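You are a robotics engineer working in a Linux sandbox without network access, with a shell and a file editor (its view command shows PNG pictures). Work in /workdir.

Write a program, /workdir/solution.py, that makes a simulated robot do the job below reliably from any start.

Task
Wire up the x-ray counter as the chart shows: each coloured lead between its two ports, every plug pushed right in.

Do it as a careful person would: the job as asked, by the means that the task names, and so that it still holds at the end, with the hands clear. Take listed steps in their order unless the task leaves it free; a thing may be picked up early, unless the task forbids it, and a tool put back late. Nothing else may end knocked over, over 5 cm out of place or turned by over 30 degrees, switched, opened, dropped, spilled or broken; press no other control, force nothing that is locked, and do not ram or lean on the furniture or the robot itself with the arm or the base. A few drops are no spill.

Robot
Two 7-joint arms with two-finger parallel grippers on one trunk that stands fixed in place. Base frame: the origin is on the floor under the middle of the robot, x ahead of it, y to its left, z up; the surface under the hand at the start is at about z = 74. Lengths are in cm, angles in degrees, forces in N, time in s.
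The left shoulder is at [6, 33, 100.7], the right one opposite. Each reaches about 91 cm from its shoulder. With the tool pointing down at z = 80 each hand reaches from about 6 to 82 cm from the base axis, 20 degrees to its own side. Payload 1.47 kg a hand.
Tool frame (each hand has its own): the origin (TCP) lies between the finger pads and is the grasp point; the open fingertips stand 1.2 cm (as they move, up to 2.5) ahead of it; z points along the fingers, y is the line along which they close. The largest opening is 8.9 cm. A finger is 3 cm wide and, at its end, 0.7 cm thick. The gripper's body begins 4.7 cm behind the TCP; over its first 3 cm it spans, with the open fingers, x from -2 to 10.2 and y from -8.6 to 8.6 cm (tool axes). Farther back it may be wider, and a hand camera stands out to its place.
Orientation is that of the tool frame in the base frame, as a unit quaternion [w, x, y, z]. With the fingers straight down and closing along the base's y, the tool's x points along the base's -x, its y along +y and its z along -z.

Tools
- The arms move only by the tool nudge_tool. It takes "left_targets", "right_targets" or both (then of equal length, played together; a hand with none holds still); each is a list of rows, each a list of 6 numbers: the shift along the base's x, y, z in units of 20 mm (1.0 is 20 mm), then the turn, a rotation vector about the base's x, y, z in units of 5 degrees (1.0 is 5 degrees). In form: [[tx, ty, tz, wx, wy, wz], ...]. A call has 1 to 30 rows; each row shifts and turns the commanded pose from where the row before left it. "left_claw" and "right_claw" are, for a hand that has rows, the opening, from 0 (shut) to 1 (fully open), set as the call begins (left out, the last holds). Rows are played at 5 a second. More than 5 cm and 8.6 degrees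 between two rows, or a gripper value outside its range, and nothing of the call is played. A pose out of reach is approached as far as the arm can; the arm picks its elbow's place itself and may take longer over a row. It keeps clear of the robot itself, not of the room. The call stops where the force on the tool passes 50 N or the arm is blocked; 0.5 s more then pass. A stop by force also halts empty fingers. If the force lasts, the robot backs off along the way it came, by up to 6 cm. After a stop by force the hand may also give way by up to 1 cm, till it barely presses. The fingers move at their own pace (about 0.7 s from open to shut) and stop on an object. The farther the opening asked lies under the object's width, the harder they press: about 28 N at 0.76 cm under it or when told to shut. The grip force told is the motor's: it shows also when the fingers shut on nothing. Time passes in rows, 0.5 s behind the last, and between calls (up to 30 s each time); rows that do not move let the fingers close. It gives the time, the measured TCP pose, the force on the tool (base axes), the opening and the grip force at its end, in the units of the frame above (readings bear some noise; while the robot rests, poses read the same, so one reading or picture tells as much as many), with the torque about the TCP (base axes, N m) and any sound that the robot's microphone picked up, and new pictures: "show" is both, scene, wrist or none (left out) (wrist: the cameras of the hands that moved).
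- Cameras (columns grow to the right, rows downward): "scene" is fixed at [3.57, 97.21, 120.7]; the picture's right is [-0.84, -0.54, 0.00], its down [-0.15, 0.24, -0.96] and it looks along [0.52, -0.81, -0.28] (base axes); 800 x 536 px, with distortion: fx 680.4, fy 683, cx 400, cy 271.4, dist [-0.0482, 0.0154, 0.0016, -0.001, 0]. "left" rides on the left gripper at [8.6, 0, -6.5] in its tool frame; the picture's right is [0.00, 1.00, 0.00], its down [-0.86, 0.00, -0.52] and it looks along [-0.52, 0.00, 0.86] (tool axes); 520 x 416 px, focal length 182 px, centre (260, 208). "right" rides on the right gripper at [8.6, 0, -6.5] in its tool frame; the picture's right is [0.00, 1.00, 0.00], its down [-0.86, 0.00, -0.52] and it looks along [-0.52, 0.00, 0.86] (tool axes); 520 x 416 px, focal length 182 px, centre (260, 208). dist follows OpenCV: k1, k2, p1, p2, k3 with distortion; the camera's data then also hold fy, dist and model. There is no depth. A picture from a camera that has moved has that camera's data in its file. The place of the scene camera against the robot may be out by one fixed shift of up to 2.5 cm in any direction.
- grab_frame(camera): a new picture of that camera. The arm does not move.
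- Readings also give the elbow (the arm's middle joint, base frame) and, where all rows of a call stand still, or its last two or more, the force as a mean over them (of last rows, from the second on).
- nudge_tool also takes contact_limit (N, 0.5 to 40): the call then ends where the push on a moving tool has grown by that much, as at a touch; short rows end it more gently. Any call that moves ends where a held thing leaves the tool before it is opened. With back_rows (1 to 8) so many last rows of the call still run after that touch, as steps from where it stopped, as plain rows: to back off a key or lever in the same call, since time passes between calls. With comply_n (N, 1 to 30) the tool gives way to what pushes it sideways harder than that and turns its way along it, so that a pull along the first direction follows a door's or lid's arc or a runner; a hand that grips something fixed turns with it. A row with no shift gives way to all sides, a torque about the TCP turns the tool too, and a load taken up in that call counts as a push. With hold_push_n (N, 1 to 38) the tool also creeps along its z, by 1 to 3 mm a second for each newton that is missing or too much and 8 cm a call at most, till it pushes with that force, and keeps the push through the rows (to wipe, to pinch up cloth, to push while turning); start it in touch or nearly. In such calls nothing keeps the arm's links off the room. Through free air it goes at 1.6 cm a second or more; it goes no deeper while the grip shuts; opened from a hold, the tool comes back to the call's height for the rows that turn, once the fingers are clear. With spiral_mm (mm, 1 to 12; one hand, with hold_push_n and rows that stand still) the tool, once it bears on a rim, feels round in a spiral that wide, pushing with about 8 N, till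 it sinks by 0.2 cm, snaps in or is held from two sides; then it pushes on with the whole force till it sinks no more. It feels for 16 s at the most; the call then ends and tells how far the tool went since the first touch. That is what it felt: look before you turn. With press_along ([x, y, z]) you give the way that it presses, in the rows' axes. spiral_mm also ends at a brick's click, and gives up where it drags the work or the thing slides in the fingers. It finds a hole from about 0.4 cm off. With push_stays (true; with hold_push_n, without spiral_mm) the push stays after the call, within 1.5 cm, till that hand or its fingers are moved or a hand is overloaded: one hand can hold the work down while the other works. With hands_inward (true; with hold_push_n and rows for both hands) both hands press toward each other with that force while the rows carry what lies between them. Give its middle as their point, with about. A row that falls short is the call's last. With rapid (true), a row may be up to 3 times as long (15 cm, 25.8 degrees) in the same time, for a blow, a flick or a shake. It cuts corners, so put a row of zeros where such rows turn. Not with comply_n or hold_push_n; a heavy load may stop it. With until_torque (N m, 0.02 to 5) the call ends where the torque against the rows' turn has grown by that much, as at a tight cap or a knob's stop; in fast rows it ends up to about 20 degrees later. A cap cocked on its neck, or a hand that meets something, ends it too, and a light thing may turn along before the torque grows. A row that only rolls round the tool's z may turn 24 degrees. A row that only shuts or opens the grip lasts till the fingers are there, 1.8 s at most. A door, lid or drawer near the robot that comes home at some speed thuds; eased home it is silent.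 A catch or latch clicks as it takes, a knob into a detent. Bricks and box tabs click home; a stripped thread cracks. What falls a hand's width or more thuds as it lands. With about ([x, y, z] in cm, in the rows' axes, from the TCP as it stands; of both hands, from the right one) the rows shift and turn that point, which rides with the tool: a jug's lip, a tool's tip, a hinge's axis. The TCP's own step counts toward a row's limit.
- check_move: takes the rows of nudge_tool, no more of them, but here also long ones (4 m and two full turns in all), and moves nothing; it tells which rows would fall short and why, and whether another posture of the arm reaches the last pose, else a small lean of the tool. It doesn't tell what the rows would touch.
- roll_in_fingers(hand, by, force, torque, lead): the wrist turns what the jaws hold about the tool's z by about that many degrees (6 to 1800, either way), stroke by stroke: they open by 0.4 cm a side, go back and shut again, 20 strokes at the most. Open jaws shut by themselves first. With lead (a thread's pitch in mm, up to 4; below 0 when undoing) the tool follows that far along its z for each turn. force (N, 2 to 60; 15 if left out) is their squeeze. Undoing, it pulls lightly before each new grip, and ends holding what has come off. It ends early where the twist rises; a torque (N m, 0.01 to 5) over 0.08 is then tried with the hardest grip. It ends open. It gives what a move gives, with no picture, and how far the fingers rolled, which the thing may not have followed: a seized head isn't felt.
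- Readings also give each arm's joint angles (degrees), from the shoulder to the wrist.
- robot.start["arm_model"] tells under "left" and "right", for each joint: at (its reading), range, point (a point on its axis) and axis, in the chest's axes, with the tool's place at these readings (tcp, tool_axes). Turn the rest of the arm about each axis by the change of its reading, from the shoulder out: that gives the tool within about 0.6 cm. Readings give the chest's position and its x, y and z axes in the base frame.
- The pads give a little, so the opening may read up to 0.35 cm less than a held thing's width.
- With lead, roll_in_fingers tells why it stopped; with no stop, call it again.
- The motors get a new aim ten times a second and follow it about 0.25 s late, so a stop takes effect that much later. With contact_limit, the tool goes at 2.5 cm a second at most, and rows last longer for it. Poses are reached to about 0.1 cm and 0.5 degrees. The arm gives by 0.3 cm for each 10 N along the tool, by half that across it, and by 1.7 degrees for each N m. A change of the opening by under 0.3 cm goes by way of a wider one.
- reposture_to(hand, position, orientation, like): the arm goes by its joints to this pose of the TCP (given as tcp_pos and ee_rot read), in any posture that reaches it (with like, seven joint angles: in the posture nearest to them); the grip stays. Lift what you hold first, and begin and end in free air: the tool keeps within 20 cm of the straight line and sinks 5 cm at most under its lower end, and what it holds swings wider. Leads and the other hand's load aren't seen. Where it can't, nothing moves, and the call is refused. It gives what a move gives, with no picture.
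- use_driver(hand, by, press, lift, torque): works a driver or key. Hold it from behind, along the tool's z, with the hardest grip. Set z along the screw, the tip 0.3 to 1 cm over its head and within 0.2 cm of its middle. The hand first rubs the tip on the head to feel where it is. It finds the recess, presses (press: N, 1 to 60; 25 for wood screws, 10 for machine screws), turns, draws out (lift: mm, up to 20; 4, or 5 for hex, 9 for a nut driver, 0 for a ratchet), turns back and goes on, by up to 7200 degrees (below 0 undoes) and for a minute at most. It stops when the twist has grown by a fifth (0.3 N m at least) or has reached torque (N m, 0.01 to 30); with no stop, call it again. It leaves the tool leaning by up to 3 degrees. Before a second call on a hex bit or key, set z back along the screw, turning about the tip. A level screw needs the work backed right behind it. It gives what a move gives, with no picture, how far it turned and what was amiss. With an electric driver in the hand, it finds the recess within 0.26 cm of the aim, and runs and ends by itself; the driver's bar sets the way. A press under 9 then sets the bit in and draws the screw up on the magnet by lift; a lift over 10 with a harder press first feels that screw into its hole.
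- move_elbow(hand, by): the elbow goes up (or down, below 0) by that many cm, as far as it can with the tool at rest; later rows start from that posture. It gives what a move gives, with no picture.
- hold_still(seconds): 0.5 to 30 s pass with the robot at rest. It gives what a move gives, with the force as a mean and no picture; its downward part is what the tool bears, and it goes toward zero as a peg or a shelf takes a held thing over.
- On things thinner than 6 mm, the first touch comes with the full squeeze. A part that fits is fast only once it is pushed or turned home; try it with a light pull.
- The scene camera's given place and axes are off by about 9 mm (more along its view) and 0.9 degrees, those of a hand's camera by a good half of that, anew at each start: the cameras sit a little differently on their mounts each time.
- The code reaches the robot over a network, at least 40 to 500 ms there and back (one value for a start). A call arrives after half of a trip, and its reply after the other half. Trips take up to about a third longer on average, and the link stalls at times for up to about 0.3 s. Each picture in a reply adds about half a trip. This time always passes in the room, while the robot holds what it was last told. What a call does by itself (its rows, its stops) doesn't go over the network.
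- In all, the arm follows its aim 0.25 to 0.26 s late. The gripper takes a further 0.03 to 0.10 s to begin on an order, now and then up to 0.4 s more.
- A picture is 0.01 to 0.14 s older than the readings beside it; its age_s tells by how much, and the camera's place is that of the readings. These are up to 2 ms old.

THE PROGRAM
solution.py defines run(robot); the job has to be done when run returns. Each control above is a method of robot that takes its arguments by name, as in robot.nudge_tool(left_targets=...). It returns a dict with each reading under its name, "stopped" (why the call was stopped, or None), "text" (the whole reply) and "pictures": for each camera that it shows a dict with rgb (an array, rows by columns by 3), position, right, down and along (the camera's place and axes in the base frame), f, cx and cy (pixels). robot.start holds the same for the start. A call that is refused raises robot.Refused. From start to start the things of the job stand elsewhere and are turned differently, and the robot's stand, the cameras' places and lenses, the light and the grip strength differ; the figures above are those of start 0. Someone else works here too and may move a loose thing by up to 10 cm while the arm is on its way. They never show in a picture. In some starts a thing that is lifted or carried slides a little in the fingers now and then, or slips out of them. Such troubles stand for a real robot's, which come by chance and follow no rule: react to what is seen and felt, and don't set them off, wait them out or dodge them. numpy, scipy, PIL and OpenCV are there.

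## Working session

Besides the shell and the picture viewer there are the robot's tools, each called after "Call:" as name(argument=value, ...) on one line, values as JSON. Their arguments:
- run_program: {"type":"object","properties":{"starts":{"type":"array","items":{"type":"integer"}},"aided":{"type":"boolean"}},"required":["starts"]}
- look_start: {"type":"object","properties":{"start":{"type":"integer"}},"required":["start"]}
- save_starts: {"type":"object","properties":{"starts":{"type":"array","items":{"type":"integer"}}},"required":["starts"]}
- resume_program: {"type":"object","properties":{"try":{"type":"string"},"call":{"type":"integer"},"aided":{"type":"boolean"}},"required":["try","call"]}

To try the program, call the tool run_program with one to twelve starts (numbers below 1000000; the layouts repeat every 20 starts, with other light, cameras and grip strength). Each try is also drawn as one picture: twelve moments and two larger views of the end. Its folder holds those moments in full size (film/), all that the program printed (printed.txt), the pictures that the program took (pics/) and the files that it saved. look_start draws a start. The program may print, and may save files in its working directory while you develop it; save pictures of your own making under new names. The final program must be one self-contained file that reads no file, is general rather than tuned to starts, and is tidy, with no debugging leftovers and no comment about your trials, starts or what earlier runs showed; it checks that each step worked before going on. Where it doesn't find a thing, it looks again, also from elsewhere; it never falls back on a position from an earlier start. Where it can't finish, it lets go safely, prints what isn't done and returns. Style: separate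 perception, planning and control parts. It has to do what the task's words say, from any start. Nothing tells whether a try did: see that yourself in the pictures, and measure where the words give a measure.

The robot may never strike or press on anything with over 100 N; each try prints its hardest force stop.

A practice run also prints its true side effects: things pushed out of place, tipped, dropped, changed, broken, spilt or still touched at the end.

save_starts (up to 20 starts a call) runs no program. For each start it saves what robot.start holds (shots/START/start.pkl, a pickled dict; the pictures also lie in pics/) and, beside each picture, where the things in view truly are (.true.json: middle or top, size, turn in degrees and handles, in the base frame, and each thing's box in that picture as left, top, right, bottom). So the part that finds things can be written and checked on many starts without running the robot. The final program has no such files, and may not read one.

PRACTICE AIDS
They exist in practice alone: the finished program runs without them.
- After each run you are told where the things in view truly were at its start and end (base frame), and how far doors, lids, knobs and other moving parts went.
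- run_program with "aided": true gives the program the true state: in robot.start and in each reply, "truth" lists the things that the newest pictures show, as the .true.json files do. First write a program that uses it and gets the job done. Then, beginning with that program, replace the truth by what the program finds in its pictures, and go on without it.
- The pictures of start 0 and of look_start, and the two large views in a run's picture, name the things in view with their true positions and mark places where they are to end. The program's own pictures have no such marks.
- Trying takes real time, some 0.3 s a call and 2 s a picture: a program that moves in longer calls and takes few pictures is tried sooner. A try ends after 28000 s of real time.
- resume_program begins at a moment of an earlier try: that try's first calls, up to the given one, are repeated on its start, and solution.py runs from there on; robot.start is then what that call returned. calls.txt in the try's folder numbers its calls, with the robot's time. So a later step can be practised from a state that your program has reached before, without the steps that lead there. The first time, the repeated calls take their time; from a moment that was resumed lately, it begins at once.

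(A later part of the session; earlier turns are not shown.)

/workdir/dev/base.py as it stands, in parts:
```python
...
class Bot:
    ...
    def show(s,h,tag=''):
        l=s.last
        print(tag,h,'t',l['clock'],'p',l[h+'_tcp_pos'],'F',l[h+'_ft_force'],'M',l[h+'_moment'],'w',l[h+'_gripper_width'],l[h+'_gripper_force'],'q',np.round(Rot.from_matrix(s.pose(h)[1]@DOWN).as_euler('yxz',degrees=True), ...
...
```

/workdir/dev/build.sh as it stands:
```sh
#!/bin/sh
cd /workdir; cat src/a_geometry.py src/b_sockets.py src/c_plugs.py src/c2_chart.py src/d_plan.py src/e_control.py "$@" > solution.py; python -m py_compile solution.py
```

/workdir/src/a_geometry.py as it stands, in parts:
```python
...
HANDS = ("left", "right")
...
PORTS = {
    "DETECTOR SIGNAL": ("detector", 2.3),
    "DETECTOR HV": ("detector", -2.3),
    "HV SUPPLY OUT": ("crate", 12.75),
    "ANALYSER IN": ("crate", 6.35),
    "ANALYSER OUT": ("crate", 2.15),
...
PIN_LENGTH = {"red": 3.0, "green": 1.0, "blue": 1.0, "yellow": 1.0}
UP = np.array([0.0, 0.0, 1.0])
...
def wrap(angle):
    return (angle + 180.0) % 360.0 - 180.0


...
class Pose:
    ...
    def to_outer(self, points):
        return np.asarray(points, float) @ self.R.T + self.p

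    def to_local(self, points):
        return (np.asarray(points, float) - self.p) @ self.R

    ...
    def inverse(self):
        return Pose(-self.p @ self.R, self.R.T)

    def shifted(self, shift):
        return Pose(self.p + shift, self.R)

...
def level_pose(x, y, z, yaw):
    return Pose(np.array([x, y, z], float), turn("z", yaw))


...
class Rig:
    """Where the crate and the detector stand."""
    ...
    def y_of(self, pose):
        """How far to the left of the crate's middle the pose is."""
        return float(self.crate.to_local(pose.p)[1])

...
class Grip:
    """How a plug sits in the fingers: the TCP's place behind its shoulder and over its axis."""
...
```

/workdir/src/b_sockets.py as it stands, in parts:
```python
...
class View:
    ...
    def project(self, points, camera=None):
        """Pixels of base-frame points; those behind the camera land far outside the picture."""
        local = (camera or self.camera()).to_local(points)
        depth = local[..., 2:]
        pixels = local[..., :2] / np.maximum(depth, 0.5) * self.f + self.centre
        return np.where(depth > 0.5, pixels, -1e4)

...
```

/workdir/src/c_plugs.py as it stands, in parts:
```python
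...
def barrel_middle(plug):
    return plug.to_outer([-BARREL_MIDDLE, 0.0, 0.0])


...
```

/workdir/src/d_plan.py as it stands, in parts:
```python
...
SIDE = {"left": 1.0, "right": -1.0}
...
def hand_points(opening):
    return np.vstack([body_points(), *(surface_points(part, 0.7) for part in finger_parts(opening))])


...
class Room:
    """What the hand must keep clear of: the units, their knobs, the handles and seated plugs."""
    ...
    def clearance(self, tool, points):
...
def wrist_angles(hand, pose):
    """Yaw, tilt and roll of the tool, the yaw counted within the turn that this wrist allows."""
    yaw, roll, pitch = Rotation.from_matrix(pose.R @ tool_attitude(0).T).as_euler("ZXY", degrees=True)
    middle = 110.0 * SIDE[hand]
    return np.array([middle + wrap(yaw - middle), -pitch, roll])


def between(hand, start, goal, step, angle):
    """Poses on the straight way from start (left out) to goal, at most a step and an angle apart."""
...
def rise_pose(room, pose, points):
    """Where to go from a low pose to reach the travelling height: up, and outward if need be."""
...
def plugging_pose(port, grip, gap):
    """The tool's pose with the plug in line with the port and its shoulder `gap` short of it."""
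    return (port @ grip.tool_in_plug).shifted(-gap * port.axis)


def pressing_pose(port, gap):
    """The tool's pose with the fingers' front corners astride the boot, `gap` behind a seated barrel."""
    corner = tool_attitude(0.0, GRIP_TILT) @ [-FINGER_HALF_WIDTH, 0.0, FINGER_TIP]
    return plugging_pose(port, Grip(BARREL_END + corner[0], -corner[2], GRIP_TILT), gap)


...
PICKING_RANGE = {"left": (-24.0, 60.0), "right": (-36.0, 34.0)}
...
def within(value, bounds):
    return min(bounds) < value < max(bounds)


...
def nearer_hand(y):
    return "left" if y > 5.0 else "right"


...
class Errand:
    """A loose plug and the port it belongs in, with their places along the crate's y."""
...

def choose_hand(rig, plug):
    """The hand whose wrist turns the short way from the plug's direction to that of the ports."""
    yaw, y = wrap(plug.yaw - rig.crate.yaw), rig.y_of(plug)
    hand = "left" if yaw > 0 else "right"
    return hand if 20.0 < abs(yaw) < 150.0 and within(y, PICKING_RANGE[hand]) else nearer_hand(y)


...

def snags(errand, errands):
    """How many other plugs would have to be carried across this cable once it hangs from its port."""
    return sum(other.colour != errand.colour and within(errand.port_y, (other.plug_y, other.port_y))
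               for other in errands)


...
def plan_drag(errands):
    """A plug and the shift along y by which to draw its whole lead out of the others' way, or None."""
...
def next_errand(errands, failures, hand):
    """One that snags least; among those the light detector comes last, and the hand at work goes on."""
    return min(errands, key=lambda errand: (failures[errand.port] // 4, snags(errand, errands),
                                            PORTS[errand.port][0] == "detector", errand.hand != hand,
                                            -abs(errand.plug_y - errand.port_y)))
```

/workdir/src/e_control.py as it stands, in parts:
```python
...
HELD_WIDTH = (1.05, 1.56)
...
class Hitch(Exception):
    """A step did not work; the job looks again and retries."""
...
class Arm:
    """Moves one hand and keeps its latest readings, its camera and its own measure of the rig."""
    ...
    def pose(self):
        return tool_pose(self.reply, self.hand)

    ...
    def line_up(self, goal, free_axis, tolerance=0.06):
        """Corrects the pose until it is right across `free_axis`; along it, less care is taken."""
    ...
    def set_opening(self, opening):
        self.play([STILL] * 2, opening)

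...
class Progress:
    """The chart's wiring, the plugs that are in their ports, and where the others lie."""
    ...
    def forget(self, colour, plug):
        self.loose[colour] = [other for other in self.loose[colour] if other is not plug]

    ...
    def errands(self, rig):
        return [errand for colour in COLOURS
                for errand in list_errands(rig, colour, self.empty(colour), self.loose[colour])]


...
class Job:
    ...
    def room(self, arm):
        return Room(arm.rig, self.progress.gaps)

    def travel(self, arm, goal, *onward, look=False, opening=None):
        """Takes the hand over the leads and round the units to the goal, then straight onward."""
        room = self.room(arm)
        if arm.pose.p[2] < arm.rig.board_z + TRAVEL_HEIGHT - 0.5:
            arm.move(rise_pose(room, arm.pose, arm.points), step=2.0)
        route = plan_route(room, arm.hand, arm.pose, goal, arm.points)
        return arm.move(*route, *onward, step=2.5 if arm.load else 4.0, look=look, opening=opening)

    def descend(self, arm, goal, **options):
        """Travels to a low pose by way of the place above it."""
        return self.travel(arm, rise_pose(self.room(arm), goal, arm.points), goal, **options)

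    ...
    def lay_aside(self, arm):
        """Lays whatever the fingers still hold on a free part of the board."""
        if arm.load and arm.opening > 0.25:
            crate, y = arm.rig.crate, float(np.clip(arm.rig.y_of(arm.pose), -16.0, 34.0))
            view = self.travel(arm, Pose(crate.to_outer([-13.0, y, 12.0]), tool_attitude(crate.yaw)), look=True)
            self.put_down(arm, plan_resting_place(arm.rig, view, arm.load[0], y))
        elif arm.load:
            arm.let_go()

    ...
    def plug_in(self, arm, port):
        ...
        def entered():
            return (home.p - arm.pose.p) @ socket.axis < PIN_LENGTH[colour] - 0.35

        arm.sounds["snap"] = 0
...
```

```bash
cd /workdir; python - <<'EOF'
p='src/d_plan.py'; s=open(p).read()
old=s[s.index('def choose_hand'):s.index('def snags')]
new='''def choose_hand(rig, plug, port_y):
    """The hand that reaches the plug, turns it the short way toward the panels, and reaches the port."""
    yaw = wrap(plug.yaw - rig.crate.yaw)
    return min(HANDS, key=lambda hand: (not within(rig.y_of(plug), PICKING_RANGE[hand]),
                                        within(SIDE[hand] * yaw, (-150.0, -20.0)),
                                        hand != nearer_hand(port_y)))


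def list_errands(rig, colour, ports, plugs):
    """Pairs a lead's loose plugs with its empty ports so that its ends do not cross."""
    def errand(plug, port):
        port_y = rig.y_of(rig.port(port))
        return Errand(colour, plug, port, rig.y_of(plug), port_y, choose_hand(rig, plug, port_y))

    pairings = ([errand(*pair) for pair in zip(plugs, order)] for order in itertools.permutations(ports))
    return min(pairings, key=lambda errands: sum((e.plug_y - e.port_y) ** 2 for e in errands))


'''
s=s.replace(old,new); open(p,'w').write(s)
p='src/e_control.py'; s=open(p).read()
s=s.replace('''            return (home.p - arm.pose.p) @ socket.axis < PIN_LENGTH[colour] - 0.35
''','''            gap = (home.p - arm.pose.p) @ socket.axis
            return gap < PIN_LENGTH[colour] - 0.35 and within(arm.opening, HELD_WIDTH)
''')
s=s.replace("np.clip(arm.rig.y_of(arm.pose), -16.0, 34.0)","np.clip(arm.rig.y_of(arm.pose), -16.0, 27.0)")
open(p,'w').write(s)
EOF
cat > dev/tail.py <<'EOF'


import pickle as _pk, time as _time
np.set_printoptions(precision=2, suppress=True, linewidth=200)
_S = {'n': 0, 'job': None}
def _note(*a):
    with open('log.txt', 'a') as f: print(*a, file=f)
def _loc(arm, pose):
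    l = arm.rig.crate.inverse() @ pose
    return f"({l.p[0]:.2f},{l.p[1]:.2f},{l.p[2]:.2f}) y{l.yaw:.0f} p{l.pitch:.1f}"
def _save(name, reply, arm=None):
    d = dict(reply); d['pictures'] = {c: {**p, 'rgb': cv2.imencode('.png', np.asarray(p['rgb']))[1]} for c, p in reply.get('pictures', {}).items()}
    if arm is not None and arm.rig is not None:
        d['dbg'] = dict(hand=arm.hand, error=arm.eye.error, neutral=arm.eye.neutral, mount=(arm.eye.mount.p, arm.eye.mount.R),
                        rig={k: (u.p, u.R) for k, u in arm.rig.units.items()}, seated=dict(_S['job'].progress.gaps),
                        load=arm.load and (arm.load[0], arm.load[1].setback, arm.load[1].height, arm.load[1].tilt))
    _pk.dump(d, open(name + '.pkl', 'wb'))
_play = Arm.play
def _play2(self, rows, opening=None, look=False, **o):
    r = _play(self, rows, opening, look, **o); l = self.reply; h = self.hand; _S['n'] += 1
    ex = [x[:230].replace('the force on the tool changed by as much as was asked', 'TOUCH') for x in l['text'].split('\n') if not x.startswith(('left_', 'right_', 'clock', 'chest', 'left joints', 'right joints', 'stops so far', 'hardest press'))]
    ex = [x[:x.index('TOUCH') + 5] if 'TOUCH' in x else x for x in ex]
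    tag = ''
    if l.get('pictures'): tag = f"PIC {_S['n']:03d}"; _save(f"v{_S['n']:03d}", l, self)
    a = wrist_angles(h, self.pose); p = self.rig.crate.to_local(self.pose.p) if self.rig else self.pose.p
    _note(f"  {_S['n']:3d} t{l['clock']:6.1f} {h[0]} n{len(rows):2d} p{p} a{np.round(a,1)} F{np.round(self.force,1)} w{self.opening:.2f} g{l[h+'_gripper_force']:.0f} ey{l[h+'_elbow'][1]:.0f}", {k: v for k, v in o.items() if k != 'press_along'} or '', tag, ex or '')
    if l.get('pictures') and 'truth' in l and self.load:
        T = [t for t in l['truth'] if t['name'] == self.load[0] + ' plug']
        if T:
            P = self.pose @ self.load[1].plug_in_tool; c = P.to_outer([PIN_LENGTH[self.load[0]] / 2 - 2, 0, 0])
            t = min(T, key=lambda t: np.linalg.norm(t['centre'] - c))
            _note('        truth-believed', t['centre'] - c, 'tilt', t['tilt'], 'believed pitch', round(P.pitch, 1))
    return r
Arm.play = _play2
def _trace(owner, name, show, before=None):
    f = getattr(owner, name) if not isinstance(owner, dict) else owner[name]
    def g(*a, **k):
        if before: _note('=====', name, before(*a, **k))
        try: r = f(*a, **k)
        except Hitch as e:
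            _note('!!', name, 'HITCH', e); raise
        m = show and show(r, *a, **k)
        if m: _note('#', name, m)
        return r
    if isinstance(owner, dict): owner[name] = g
    else: setattr(owner, name, g)
_G = globals()
def _arm(v): return _S['job'].arms[v.eye.hand]
def _truth(arm, colour, pose):
    T = [t for t in arm.reply.get('truth', []) if t['name'] == colour + ' plug']
    if not T: return ''
    c = pose.to_outer([PIN_LENGTH[colour] / 2 - 2, 0, 0]); t = min(T, key=lambda t: np.linalg.norm(t['centre'] - c))
    return f" T{t['centre'] - c} tilt {t['tilt']}"
_fo = fit_outline
def fit_outline(*a, **k):
    _S['fit'] = _fo(*a, **k); return _S['fit']
def _held(r, v, c, grip):
    G = Grip.between(v.tool, _S['fit'][0]); px = v.project(barrel_middle(_S['fit'][0]))[1] - v.project(barrel_middle(v.tool @ grip.plug_in_tool))[1]
    return f"{r} d {G.setback-grip.setback:.2f} {G.height-grip.height:.2f} {G.tilt-grip.tilt:.1f} px {px:.1f} agree {_S['fit'][1][0]:.2f}"
_trace(_G, 'calibrate', lambda r, eye, *a: f"{eye.hand} {eye.error} miss {r[1]:.2f} {r[0].crate.p} {r[0].crate.yaw:.2f} n {len(a[1][-1][1])}")
_trace(_G, 'find_loose_plugs', lambda r, v, rig, c, *a: r and c + ' ' + '; '.join(f"{_loc(_arm(v), p)}" for p in r))
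_trace(_G, 'fit_plug', lambda r, vs, c, g, flat: len(vs) > 1 and f"{c} flat={flat} {_loc(_arm(vs[0]), r[0])} {np.array(r[1])}" + _truth(_arm(vs[0]), c, r[0]))
_trace(_G, 'plan_grasp', lambda r, *a, **k: f"open {r.opening} sb {r.grip.setback:.2f} h {r.grip.height:.2f} tilt {r.grip.tilt:.1f} bite {r.grip.bite:.2f} roll {wrist_angles('left', r.tool)[2]:.0f} cost {r.cost:.2f}" if r else 'none')
_trace(_G, 'sits_as_gripped', _held)
_trace(_G, 'port_shift', lambda r, v, rig, port, *a: f"{port} {r}")
_trace(_G, 'read_chart', lambda r, *a: f"{r}")
_trace(_G, 'find_unit', lambda r, v, ports, guess: f"{len(ports)} " + (f"{guess.to_local(r[0].p)} {r[0].yaw - guess.yaw:.1f}" if r else 'none'))
_trace(_G, 'plan_resting_place', lambda r, rig, v, *a: _loc(_arm(v), r))
_trace(_G, 'plug_gap', lambda r, v, c, s: (r is not None or _S['fit'][1][0] > 0.4) and f"{c} y{_arm(v).rig.y_of(s):.0f} gap {r if r is None else round(r, 2)} agree {_S['fit'][1][0]:.2f}" + _truth(_arm(v), c, s))
_trace(Job, 'connect', None, lambda job, e: f"{e.colour} {e.port} {e.hand} y{e.plug_y:.1f}")
_trace(Job, 'drag', None, lambda job, e, s: f"{e.colour} {e.hand} {s:.1f}")
_trace(Job, 'press_home', None, lambda job, port: port)
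for _n in ('search', 'recover', 'withdraw'): _trace(Job, _n, None, lambda job: '')
_init = Job.__init__
def _init2(self, robot):
    _init(self, robot); _S['job'] = self
Job.__init__ = _init2
_run = run
def run(robot):
    t0 = _time.time()
    _run(robot)
    print('sim', max(a.reply['clock'] for a in _S['job'].arms.values()), 'real', round(_time.time() - t0), 'grip', _S.get('grip'))
_trace(Job, 'pick_up', lambda r, job, arm, *a: _S.update(grip=arm.reply[arm.hand + '_gripper_force']))
EOF
python - <<'EOF'
import pickle
print({s:pickle.load(open(f'/workdir/shots/{s}/start.pkl','rb'))['left_tcp_pos'] for s in (0,1,5,6,7,8)})
EOF
cat > tmp/t_order.py <<'EOF'
exec(open('/workdir/tmp/lib.py').read())
crate=level_pose(50,0,74.8,0); rig=Rig({'crate':crate,'detector':crate@level_pose(0,30,0,0)})
P=Progress(); P.wiring={"red": ["DETECTOR HV", "HV SUPPLY OUT"], "green": ["DETECTOR SIGNAL", "AMPLIFIER IN"], "blue": ["ANALYSER IN", "AMPLIFIER OUT"], "yellow": ["ANALYSER OUT", "COUNTER IN"]}
for c,x,a,b in (('blue',-6.1,-16.7,22.7),('red',-9.8,-5.8,37.8),('yellow',-13.5,-13.7,25.8),('green',-17.2,-22.2,40.3)):
    P.loose[c]=[crate@level_pose(x,a,.7,-90),crate@level_pose(x,b,.7,90)]
hand='left'
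while P.errands(rig):
    E=P.errands(rig); d=plan_drag(E)
    if d:
        print('drag',d[0].colour,d[0].hand,d[1]); P.loose[d[0].colour]=[p.shifted([0,d[1],0]) for p in P.loose[d[0].colour]]; continue
    e=next_errand(E,P.failures,hand); hand=e.hand; print(e.colour,e.port,e.hand,snags(e,E)); P.forget(e.colour,e.plug); P.gaps[e.port]=0
print(pressing_pose(rig.port('COUNTER IN'),0).p-rig.port('COUNTER IN').p)
for port in PORTS: print(port,Room(rig,[p for p in PORTS if p!=port]).clearance(pressing_pose(rig.port(port),0),hand_points(2.5)))
EOF
python tmp/t_order.py
```

```text
{0: [36.4, 14.45, 109.66], 1: [36.9, 13.15, 114.15], 5: [38.87, 25.11, 109.3], 6: [36.47, 14.31, 112.88], 7: [36.41, 14.39, 111.16], 8: [36.25, 14.86, 117.93]}
drag red left 17.05
yellow ANALYSER OUT left 0
blue ANALYSER IN left 0
green AMPLIFIER IN right 0
blue AMPLIFIER OUT right 0
yellow COUNTER IN right 0
red HV SUPPLY OUT right 0
red DETECTOR HV left 0
green DETECTOR SIGNAL left 0
[-4.98  0.    1.98]
DETECTOR SIGNAL 1.3499999999999968
DETECTOR HV 1.3500000000000003
HV SUPPLY OUT 1.9447650279219495
ANALYSER IN 0.9499999999999997
ANALYSER OUT 0.9499999999999993
AMPLIFIER IN 0.9499999999999993
AMPLIFIER OUT 0.9499999999999997
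COUNTER IN 0.9499999999999993
COUNTER GATE 0.9499999999999993
```

```bash
cd /workdir; cat > dev/x2.py <<'EOF'


_F = {'on': False, 'done': set(), 'port': None}
def _once(kind, *ports):
    if _F['on'] and _F['port'] in ports and (kind, _F['port']) not in _F['done']:
        _F['done'].add((kind, _F['port'])); _note('*** FAULT', kind, _F['port']); return True
_lu = Job.line_up_with_port
def _lu2(self, arm, port):
    _F['port'] = port
    if _once('slid', 'AMPLIFIER IN'):
        self.descend(arm, plugging_pose(arm.rig.port(port), arm.load[1], 3.0)); raise Hitch('injected slide')
    if _once('drop', 'AMPLIFIER OUT', 'DETECTOR SIGNAL'):
        g = plugging_pose(arm.rig.port(port), arm.load[1], 3.0)
        self.travel(arm, rise_pose(self.room(arm), g, arm.points)); arm.set_opening(2.5); arm.set_opening(0.0); raise Hitch('injected drop')
    s = _lu(self, arm, port)
    for ports, d in ((('ANALYSER IN',), 0.5 * UP), (('HV SUPPLY OUT',), -0.5 * UP)):
        if _once('aim', *ports):
            s = s.shifted(d); arm.line_up(plugging_pose(s, arm.load[1], PIN_LENGTH[arm.load[0]] + 0.6), s.axis)
    return s
Job.line_up_with_port = _lu2
_push = Arm.push
def _push2(self, way, force, **o):
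    if _once('weak', 'ANALYSER OUT', 'DETECTOR HV', 'COUNTER IN'): force = 3.0
    return _push(self, way, force, **o)
Arm.push = _push2
_run2 = run
def run(robot):
    _F['on'] = round(robot.start['left_tcp_pos'][0], 2) in (36.4, 38.87, 36.41)
    print('faults', _F['on'])
    _run2(robot)
EOF
dev/build.sh dev/tail.py dev/x2.py
```

```text
(no output)
```

Call:
run_program(starts=[0,1,5,6,7,8], aided=true)

```text
start 0: the program ran to its end; ended at 918 s after 303 calls; force stops 0; side effects: none; picture: runs/009_start0/film.png
truly, at the start (base frame, cm): red lead middle [39.4, 8.3, 75.1]; red plug middle [38.8, 29.6, 75.5], turned 2.0 degrees; red plug middle [39.9, -13.0, 75.5], turned 2.0 degrees; green lead middle [32.1, 1.1, 75.1]; green plug middle [31.4, 30.9, 75.5], turned 3.0 degrees; green plug middle [32.9, -28.7, 75.5], turned 2.0 degrees; blue lead middle [43.4, -4.6, 75.1]; blue plug middle [42.9, 13.6, 75.5], turned 2.0 degrees; blue plug middle [43.8, -22.9, 75.5], turned 2.0 degrees; yellow lead middle [35.9, -1.8, 75.1]; yellow plug middle [35.5, 16.5, 75.5], turned -179.0 degrees; yellow plug middle [36.4, -20.1, 75.5], turned 2.0 degrees; module crate middle [56.0, -7.3, 82.8], turned -89.0 degrees; point detector middle [55.8, 22.7, 80.1], turned -89.0 degrees; counter board middle [46.3, 1.4, 75.4], turned -89.0 degrees
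truly, at the end (base frame, cm): red lead middle [37.4, 13.2, 77.4]; red plug middle [48.4, 20.2, 79.8], turned -89.0 degrees; red plug middle [48.8, 5.3, 79.8], turned -89.0 degrees; green lead middle [26.4, -9.3, 67.0]; green plug middle [48.2, -9.7, 79.8], turned 92.0 degrees; blue lead middle [39.8, -7.9, 76.5]; blue plug middle [47.9, -1.2, 79.8], turned -87.0 degrees; blue plug middle [48.2, -20.1, 75.5], turned -136.0 degrees; yellow lead middle [38.6, -11.4, 78.3]; yellow plug middle [47.9, -5.3, 79.8], turned 90.0 degrees; yellow plug middle [48.3, -18.2, 79.9], turned -85.0 degrees; point detector middle [55.9, 22.7, 80.1], turned -89.0 degrees; module crate middle [56.0, -7.3, 82.8], turned -89.0 degrees; counter board middle [46.4, 1.4, 75.4], turned -89.0 degrees
faults True
Trying again: injected slide.
Trying again: there is no room to grasp the blue plug.
Trying again: there is no room to grasp the blue plug.
Trying again: there is no room to grasp the blue plug.
Trying again: there is no room to grasp the blue plug.
Trying again: the green plug is not where it was.
Trying again: the green plug is not where it was.
Trying again: there is no room to grasp the blue plug.
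Trying again: there is no room to grasp the blue plug.
Trying again: there is no room to grasp the blue plug.
Trying again: there is no room to grasp the blue plug.
Trying again: there is no room to grasp the blue plug.
Not done: the green lead is not right in DETECTOR SIGNAL.
Not done: the blue lead is not right in AMPLIFIER OUT.
sim 917.7 real 1610 grip 28.4

start 1: the program ran to its end; ended at 720 s after 240 calls; force stops 0; side effects: none; picture: runs/009_start1/film.png
truly, at the start (base frame, cm): red lead middle [38.8, 8.4, 75.1]; red plug middle [38.7, 29.7, 75.5], turned 1.0 degrees; red plug middle [39.0, -12.9, 75.5], turned 1.0 degrees; green lead middle [31.5, 1.3, 75.1]; green plug middle [31.3, 31.1, 75.5], turned 2.0 degrees; green plug middle [31.7, -28.4, 75.5], turned 1.0 degrees; blue lead middle [42.6, -4.6, 75.1]; blue plug middle [42.5, 13.7, 75.5], turned 1.0 degrees; blue plug middle [42.8, -22.9, 75.5], turned 1.0 degrees; yellow lead middle [35.3, -1.7, 75.1]; yellow plug middle [35.1, 16.6, 75.5], turned -180.0 degrees; yellow plug middle [35.4, -19.9, 75.5], turned 1.0 degrees; point detector middle [55.6, 22.5, 80.1], turned -90.0 degrees; module crate middle [55.2, -7.5, 82.8], turned -90.0 degrees; counter board middle [45.7, 1.4, 75.4], turned -90.0 degrees
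truly, at the end (base frame, cm): red lead middle [37.1, 13.4, 77.5]; red plug middle [48.2, 20.3, 79.8], turned -90.0 degrees; red plug middle [48.3, 5.2, 79.8], turned -90.0 degrees; green lead middle [32.5, 2.9, 75.9]; green plug middle [31.3, 30.3, 75.5], turned -1.0 degrees; green plug middle [47.4, -9.7, 79.8], turned 102.0 degrees; blue lead middle [38.1, -9.4, 76.8]; blue plug middle [47.3, -1.2, 79.8], turned -53.0 degrees; blue plug middle [46.7, -20.4, 75.5], turned -115.0 degrees; yellow lead middle [38.3, -10.7, 77.5]; yellow plug middle [47.3, -5.4, 79.8], turned 87.0 degrees; yellow plug middle [47.4, -18.2, 79.8], turned -91.0 degrees; point detector middle [55.7, 22.6, 80.1], turned -90.0 degrees; module crate middle [55.3, -7.5, 82.8], turned -90.0 degrees; counter board middle [45.8, 1.4, 75.4], turned -90.0 degrees
faults False
Trying again: there is no room to grasp the blue plug.
Trying again: there is no room to grasp the blue plug.
Trying again: there is no room to grasp the blue plug.
Trying again: there is no room to grasp the blue plug.
Trying again: the left hand fell short of its goal.
Trying again: the left hand fell short of its goal.
Trying again: the left hand fell short of its goal.
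Trying again: the left hand fell short of its goal.
Trying again: the blue plug is not where it was.
Trying again: there is no room to grasp the blue plug.
Trying again: there is no room to grasp the blue plug.
Trying again: there is no room to grasp the blue plug.
Trying again: the left hand fell short of its goal.
Trying again: the left hand fell short of its goal.
Trying again: the left hand fell short of its goal.
Trying again: the left hand fell short of its goal.
Trying again: the blue plug is not where it was.
Trying again: the left hand fell short of its goal.
Not done: the green lead is not right in DETECTOR SIGNAL.
Not done: the blue lead is not right in AMPLIFIER OUT.
sim 720.0 real 1332 grip 22.9

start 5: the program ran to its end; ended at 1386 s after 530 calls; force stops 0; side effects: pressed on wallx- with the arm or base; picture: runs/009_start5/film.png
truly, at the start (base frame, cm): red lead middle [39.7, 14.0, 75.1]; red plug middle [39.7, 35.3, 75.5], turned 0.0 degrees; red plug middle [39.7, -7.3, 75.5], turned 0.0 degrees; green lead middle [32.3, 7.0, 75.1]; green plug middle [32.3, 36.8, 75.5], turned 1.0 degrees; green plug middle [32.3, -22.8, 75.5], turned 0.0 degrees; blue lead middle [43.4, 1.0, 75.1]; blue plug middle [43.4, 19.3, 75.5], turned 0.0 degrees; blue plug middle [43.4, -17.3, 75.5], turned 0.0 degrees; yellow lead middle [36.0, 4.0, 75.1]; yellow plug middle [36.0, 22.3, 75.5], turned 180.0 degrees; yellow plug middle [36.0, -14.3, 75.5], turned 0.0 degrees; point detector middle [56.5, 28.0, 80.1], turned -90.0 degrees; counter board middle [46.5, 7.0, 75.4], turned -90.0 degrees; module crate middle [55.9, -2.0, 82.8], turned -90.0 degrees
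truly, at the end (base frame, cm): red lead middle [38.0, 19.1, 77.3]; red plug middle [49.1, 25.7, 79.8], turned -89.0 degrees; red plug middle [49.1, 10.8, 79.8], turned -91.0 degrees; green lead middle [30.1, 17.8, 75.1]; green plug middle [47.4, 25.5, 75.5], turned 88.0 degrees; green plug middle [37.2, -0.9, 75.5], turned 77.0 degrees; blue lead middle [37.9, -2.3, 76.4]; blue plug middle [48.1, 4.4, 79.8], turned -64.0 degrees; blue plug middle [43.8, -15.4, 75.5], turned -123.0 degrees; yellow lead middle [39.8, -3.5, 78.3]; yellow plug middle [48.0, 0.2, 79.8], turned 94.0 degrees; yellow plug middle [48.1, -12.6, 79.8], turned -89.0 degrees; point detector middle [56.6, 28.0, 80.1], turned -90.0 degrees; module crate middle [56.0, -2.0, 82.8], turned -90.0 degrees; counter board middle [46.6, 7.0, 75.4], turned -90.0 degrees
); the commanded pose is now the measured one.
Trying again: the right hand was stopped: stopped in row 5 (right hand): the arm was blocked (forearm on something outside); the commanded pose is now the measured one.
Letting go: the right hand was stopped: stopped in row 2 (right hand): the arm was blocked (forearm on something outside); the commanded pose is now the measured one.
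Trying again: the right hand was stopped: stopped in row 2 (right hand): the arm was blocked; the commanded pose is now the measured one.
Letting go: the right hand was stopped: stopped in row 2 (right hand): the arm was blocked (forearm on something outside); the commanded pose is now the measured one.
Trying again: the right hand was stopped: stopped in row 2 (right hand): the arm was blocked (forearm on something outside); the commanded pose is now the measured one.
Letting go: the right hand was stopped: stopped in row 3 (right hand): the arm was blocked; the commanded pose is now the measured one.
Trying again: the left hand fell short of its goal.
Trying again: the fingers did not shut on the blue plug alone.
Trying again: the right hand was stopped: stopped in row 3 (right hand): the held thing left the tool; the commanded pose is now the measured one.
Trying again: the blue plug needs another grip.
Trying again: injected drop.
Trying again: injected drop.
Trying again: there is no room to grasp the green plug.
Trying again: there is no room to grasp the green plug.
Trying again: the blue plug is not where it was.
Trying again: the blue plug is not where it was.
Trying again: the blue plug is not where it was.
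Trying again: the blue plug is not where it was.
Trying again: the fingers did not shut on the green plug alone.
Trying again: the green plug needs another grip.
Trying again: the green plug needs another grip.
Trying again: the green plug needs another grip.
Trying again: there is no room to grasp the green plug.
Trying again: there is no room to grasp the green plug.
Trying again: there is no room to grasp the green plug.
Trying again: there is no room to grasp the green plug.
Trying again: the blue plug needs another grip.
Trying again: the yellow plug needs another grip.
Trying again: the green plug needs another grip.
Trying again: the green plug is not where it was.
Not done: the green lead is not right in DETECTOR SIGNAL.
Not done: the green lead is not right in AMPLIFIER IN.
Not done: the blue lead is not right in AMPLIFIER OUT.
sim 1386.1 real 2756 grip 27.2

start 6: the program ran to its end; ended at 521 s after 247 calls; force stops 0; side effects: pressed on wallx- with the arm or base; picture: runs/009_start6/film.png
truly, at the start (base frame, cm): red lead middle [34.7, 9.0, 75.1]; red plug middle [34.7, 30.3, 75.5], turned 0.0 degrees; red plug middle [34.7, -12.3, 75.5], turned 0.0 degrees; green lead middle [27.3, 2.0, 75.1]; green plug middle [27.3, 31.8, 75.5], turned 1.0 degrees; green plug middle [27.3, -27.8, 75.5], turned 0.0 degrees; blue lead middle [38.4, -4.0, 75.1]; blue plug middle [38.4, 14.3, 75.5], turned 0.0 degrees; blue plug middle [38.4, -22.3, 75.5], turned 0.0 degrees; yellow lead middle [31.0, -1.0, 75.1]; yellow plug middle [31.0, 17.3, 75.5], turned 180.0 degrees; yellow plug middle [31.0, -19.3, 75.5], turned 0.0 degrees; module crate middle [50.9, -7.0, 82.8], turned -90.0 degrees; point detector middle [51.5, 23.0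, 80.1], turned -90.0 degrees; counter board middle [41.5, 2.0, 75.4], turned -90.0 degrees
truly, at the end (base frame, cm): red lead middle [34.6, 26.0, 75.1]; red plug middle [35.3, 47.2, 74.7], turned -14.0 degrees; red plug middle [36.8, 4.8, 75.5], turned -169.0 degrees; green lead middle [27.3, 2.0, 75.1]; green plug middle [27.3, 31.8, 75.5], turned 0.0 degrees; green plug middle [27.3, -27.8, 75.5], turned 179.0 degrees; blue lead middle [33.7, -7.0, 76.7]; blue plug middle [43.0, -0.6, 79.9], turned -101.0 degrees; blue plug middle [40.4, -20.3, 75.5], turned -137.0 degrees; yellow lead middle [32.3, -5.5, 76.7]; yellow plug middle [43.0, -4.8, 79.8], turned -35.0 degrees; yellow plug middle [32.0, -19.3, 75.5], turned -167.0 degrees; point detector middle [51.5, 23.0, 80.1], turned -90.0 degrees; counter board middle [41.5, 2.0, 75.4], turned -90.0 degrees; module crate middle [50.9, -7.0, 82.8], turned -90.0 degrees
 blocked (upper arm on something outside); the commanded pose is now the measured one.
Letting go: the right hand was stopped: stopped in row 2 (right hand): the arm was blocked (upper arm on something outside); the commanded pose is now the measured one.
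Trying again: the right hand was stopped: stopped in row 2 (right hand): the arm was blocked (upper arm on something outside); the commanded pose is now the measured one.
Letting go: the right hand was stopped: stopped in row 2 (right hand): the arm was blocked (upper arm on something outside); the commanded pose is now the measured one.
Trying again: the right hand was stopped: stopped in row 2 (right hand): the arm was blocked (upper arm on something outside); the commanded pose is now the measured one.
Letting go: the right hand was stopped: stopped in row 1 (right hand): the arm was blocked (upper arm on something outside); the commanded pose is now the measured one.
Trying again: the right hand was stopped: stopped in row 2 (right hand): the arm was blocked (upper arm on something outside); the commanded pose is now the measured one.
Letting go: the right hand was stopped: stopped in row 2 (right hand): the arm was blocked (upper arm on something outside); the commanded pose is now the measured one.
Trying again: the right hand was stopped: stopped in row 2 (right hand): the arm was blocked (upper arm on something outside); the commanded pose is now the measured one.
Letting go: the right hand was stopped: stopped in row 2 (right hand): the arm was blocked (upper arm on something outside); the commanded pose is now the measured one.
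Trying again: the right hand was stopped: stopped in row 1 (right hand): the arm was blocked (upper arm on something outside); the commanded pose is now the measured one.
Letting go: the right hand was stopped: stopped in row 2 (right hand): the arm was blocked (upper arm on something outside); the commanded pose is now the measured one.
The right hand is not parked: the right hand was stopped: stopped in row 2 (right hand): the arm was blocked (upper arm on something outside); the commanded pose is now the measured one.
Not done: the red lead is not right in DETECTOR HV.
Not done: the red lead is not right in HV SUPPLY OUT.
Not done: the green lead is not right in DETECTOR SIGNAL.
Not done: the green lead is not right in AMPLIFIER IN.
Not done: the blue lead is not right in AMPLIFIER OUT.
Not done: the yellow lead is not right in COUNTER IN.
sim 520.7 real 821 grip 27.8

start 7: the program ran to its end; ended at 1165 s after 422 calls; force stops 0; side effects: none; picture: runs/009_start7/film.png
truly, at the start (base frame, cm): red lead middle [36.0, 8.2, 75.1]; red plug middle [34.9, 29.4, 75.5], turned 3.0 degrees; red plug middle [37.1, -13.1, 75.5], turned 3.0 degrees; green lead middle [29.0, 0.8, 75.1]; green plug middle [27.5, 30.5, 75.5], turned 5.0 degrees; green plug middle [30.5, -29.0, 75.5], turned 3.0 degrees; blue lead middle [40.4, -4.7, 75.1]; blue plug middle [39.4, 13.6, 75.5], turned 3.0 degrees; blue plug middle [41.3, -22.9, 75.5], turned 3.0 degrees; yellow lead middle [32.9, -2.0, 75.1]; yellow plug middle [31.9, 16.2, 75.5], turned -177.0 degrees; yellow plug middle [33.8, -20.3, 75.5], turned 3.0 degrees; module crate middle [53.0, -7.0, 82.8], turned -87.0 degrees; point detector middle [52.1, 23.0, 80.1], turned -87.0 degrees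; counter board middle [43.2, 1.5, 75.4], turned -87.0 degrees
truly, at the end (base frame, cm): red lead middle [34.0, 13.0, 77.4]; red plug middle [44.8, 20.3, 79.8], turned -87.0 degrees; red plug middle [45.6, 5.4, 79.8], turned -87.0 degrees; green lead middle [28.9, 3.9, 75.7]; green plug middle [20.3, 30.8, 74.7], turned 23.0 degrees; green plug middle [45.4, -9.6, 79.8], turned 100.0 degrees; blue lead middle [34.8, -7.4, 76.6]; blue plug middle [45.0, -1.0, 79.8], turned 87.0 degrees; blue plug middle [38.8, -21.1, 75.5], turned -112.0 degrees; yellow lead middle [36.2, -11.1, 77.5]; yellow plug middle [45.2, -5.3, 79.8], turned 67.0 degrees; yellow plug middle [45.8, -18.0, 79.8], turned -88.0 degrees; point detector middle [52.2, 23.0, 80.1], turned -87.0 degrees; module crate middle [53.2, -7.0, 82.8], turned -87.0 degrees; counter board middle [43.3, 1.5, 75.4], turned -87.0 degrees
faults True
Trying again: injected slide.
Trying again: the blue plug needs another grip.
Trying again: the blue plug needs another grip.
Trying again: the fingers did not shut on the blue plug alone.
Trying again: the fingers did not shut on the blue plug alone.
Trying again: the left hand fell short of its goal.
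Trying again: the left hand fell short of its goal.
Trying again: the yellow plug is not where it was.
Trying again: the left hand fell short of its goal.
Trying again: the left hand fell short of its goal.
Trying again: the blue plug is not where it was.
Trying again: injected drop.
Trying again: the blue plug is not where it was.
Trying again: the blue plug has slid in the fingers.
Trying again: the left hand fell short of its goal.
Trying again: the left hand fell short of its goal.
Trying again: the left hand fell short of its goal.
Trying again: the left hand fell short of its goal.
Trying again: the blue plug is not where it was.
Trying again: the left hand fell short of its goal.
Not done: the green lead is not right in DETECTOR SIGNAL.
Not done: the blue lead is not right in AMPLIFIER OUT.
sim 1165.1 real 2468 grip 28.3

start 8: the program ran to its end; ended at 651 s after 210 calls; force stops 0; side effects: none; picture: runs/009_start8/film.png
truly, at the start (base frame, cm): red lead middle [38.7, 8.5, 75.1]; red plug middle [38.1, 29.8, 75.5], turned 2.0 degrees; red plug middle [39.4, -12.8, 75.5], turned 2.0 degrees; green lead middle [31.6, 1.2, 75.1]; green plug middle [30.7, 31.0, 75.5], turned 4.0 degrees; green plug middle [32.5, -28.5, 75.5], turned 2.0 degrees; blue lead middle [42.8, -4.4, 75.1]; blue plug middle [42.3, 13.9, 75.5], turned 2.0 degrees; blue plug middle [43.4, -22.7, 75.5], turned 2.0 degrees; yellow lead middle [35.4, -1.7, 75.1]; yellow plug middle [34.8, 16.6, 75.5], turned -179.0 degrees; yellow plug middle [35.9, -19.9, 75.5], turned 2.0 degrees; module crate middle [55.4, -7.0, 82.8], turned -88.0 degrees; point detector middle [55.1, 23.0, 80.1], turned -88.0 degrees
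truly, at the end (base frame, cm): red lead middle [36.8, 13.4, 77.4]; red plug middle [47.7, 20.5, 79.8], turned -89.0 degrees; red plug middle [48.3, 5.5, 79.8], turned -88.0 degrees; green lead middle [32.0, 4.4, 75.9]; green plug middle [22.8, 30.8, 74.7], turned 20.0 degrees; green plug middle [47.7, -9.4, 79.8], turned 98.0 degrees; blue lead middle [38.3, -8.0, 77.7]; blue plug middle [47.4, -0.9, 79.8], turned -86.0 degrees; blue plug middle [47.8, -13.6, 79.8], turned -88.0 degrees; yellow lead middle [38.6, -10.4, 77.5]; yellow plug middle [47.6, -5.1, 79.8], turned -65.0 degrees; yellow plug middle [47.9, -17.9, 79.8], turned -91.0 degrees; point detector middle [55.2, 23.0, 80.1], turned -88.0 degrees; module crate middle [55.6, -7.0, 82.8], turned -88.0 degrees; counter board middle [45.8, 1.7, 75.4], turned -88.0 degrees
faults False
Trying again: the blue plug needs another grip.
Trying again: the left hand fell short of its goal.
Trying again: the left hand fell short of its goal.
Trying again: the left hand fell short of its goal.
Trying again: the left hand fell short of its goal.
Trying again: the left hand fell short of its goal.
Trying again: the left hand fell short of its goal.
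Trying again: the left hand fell short of its goal.
Trying again: the left hand fell short of its goal.
Trying again: the left hand fell short of its goal.
Not done: the green lead is not right in DETECTOR SIGNAL.
sim 650.4 real 1182 grip 27.9
```

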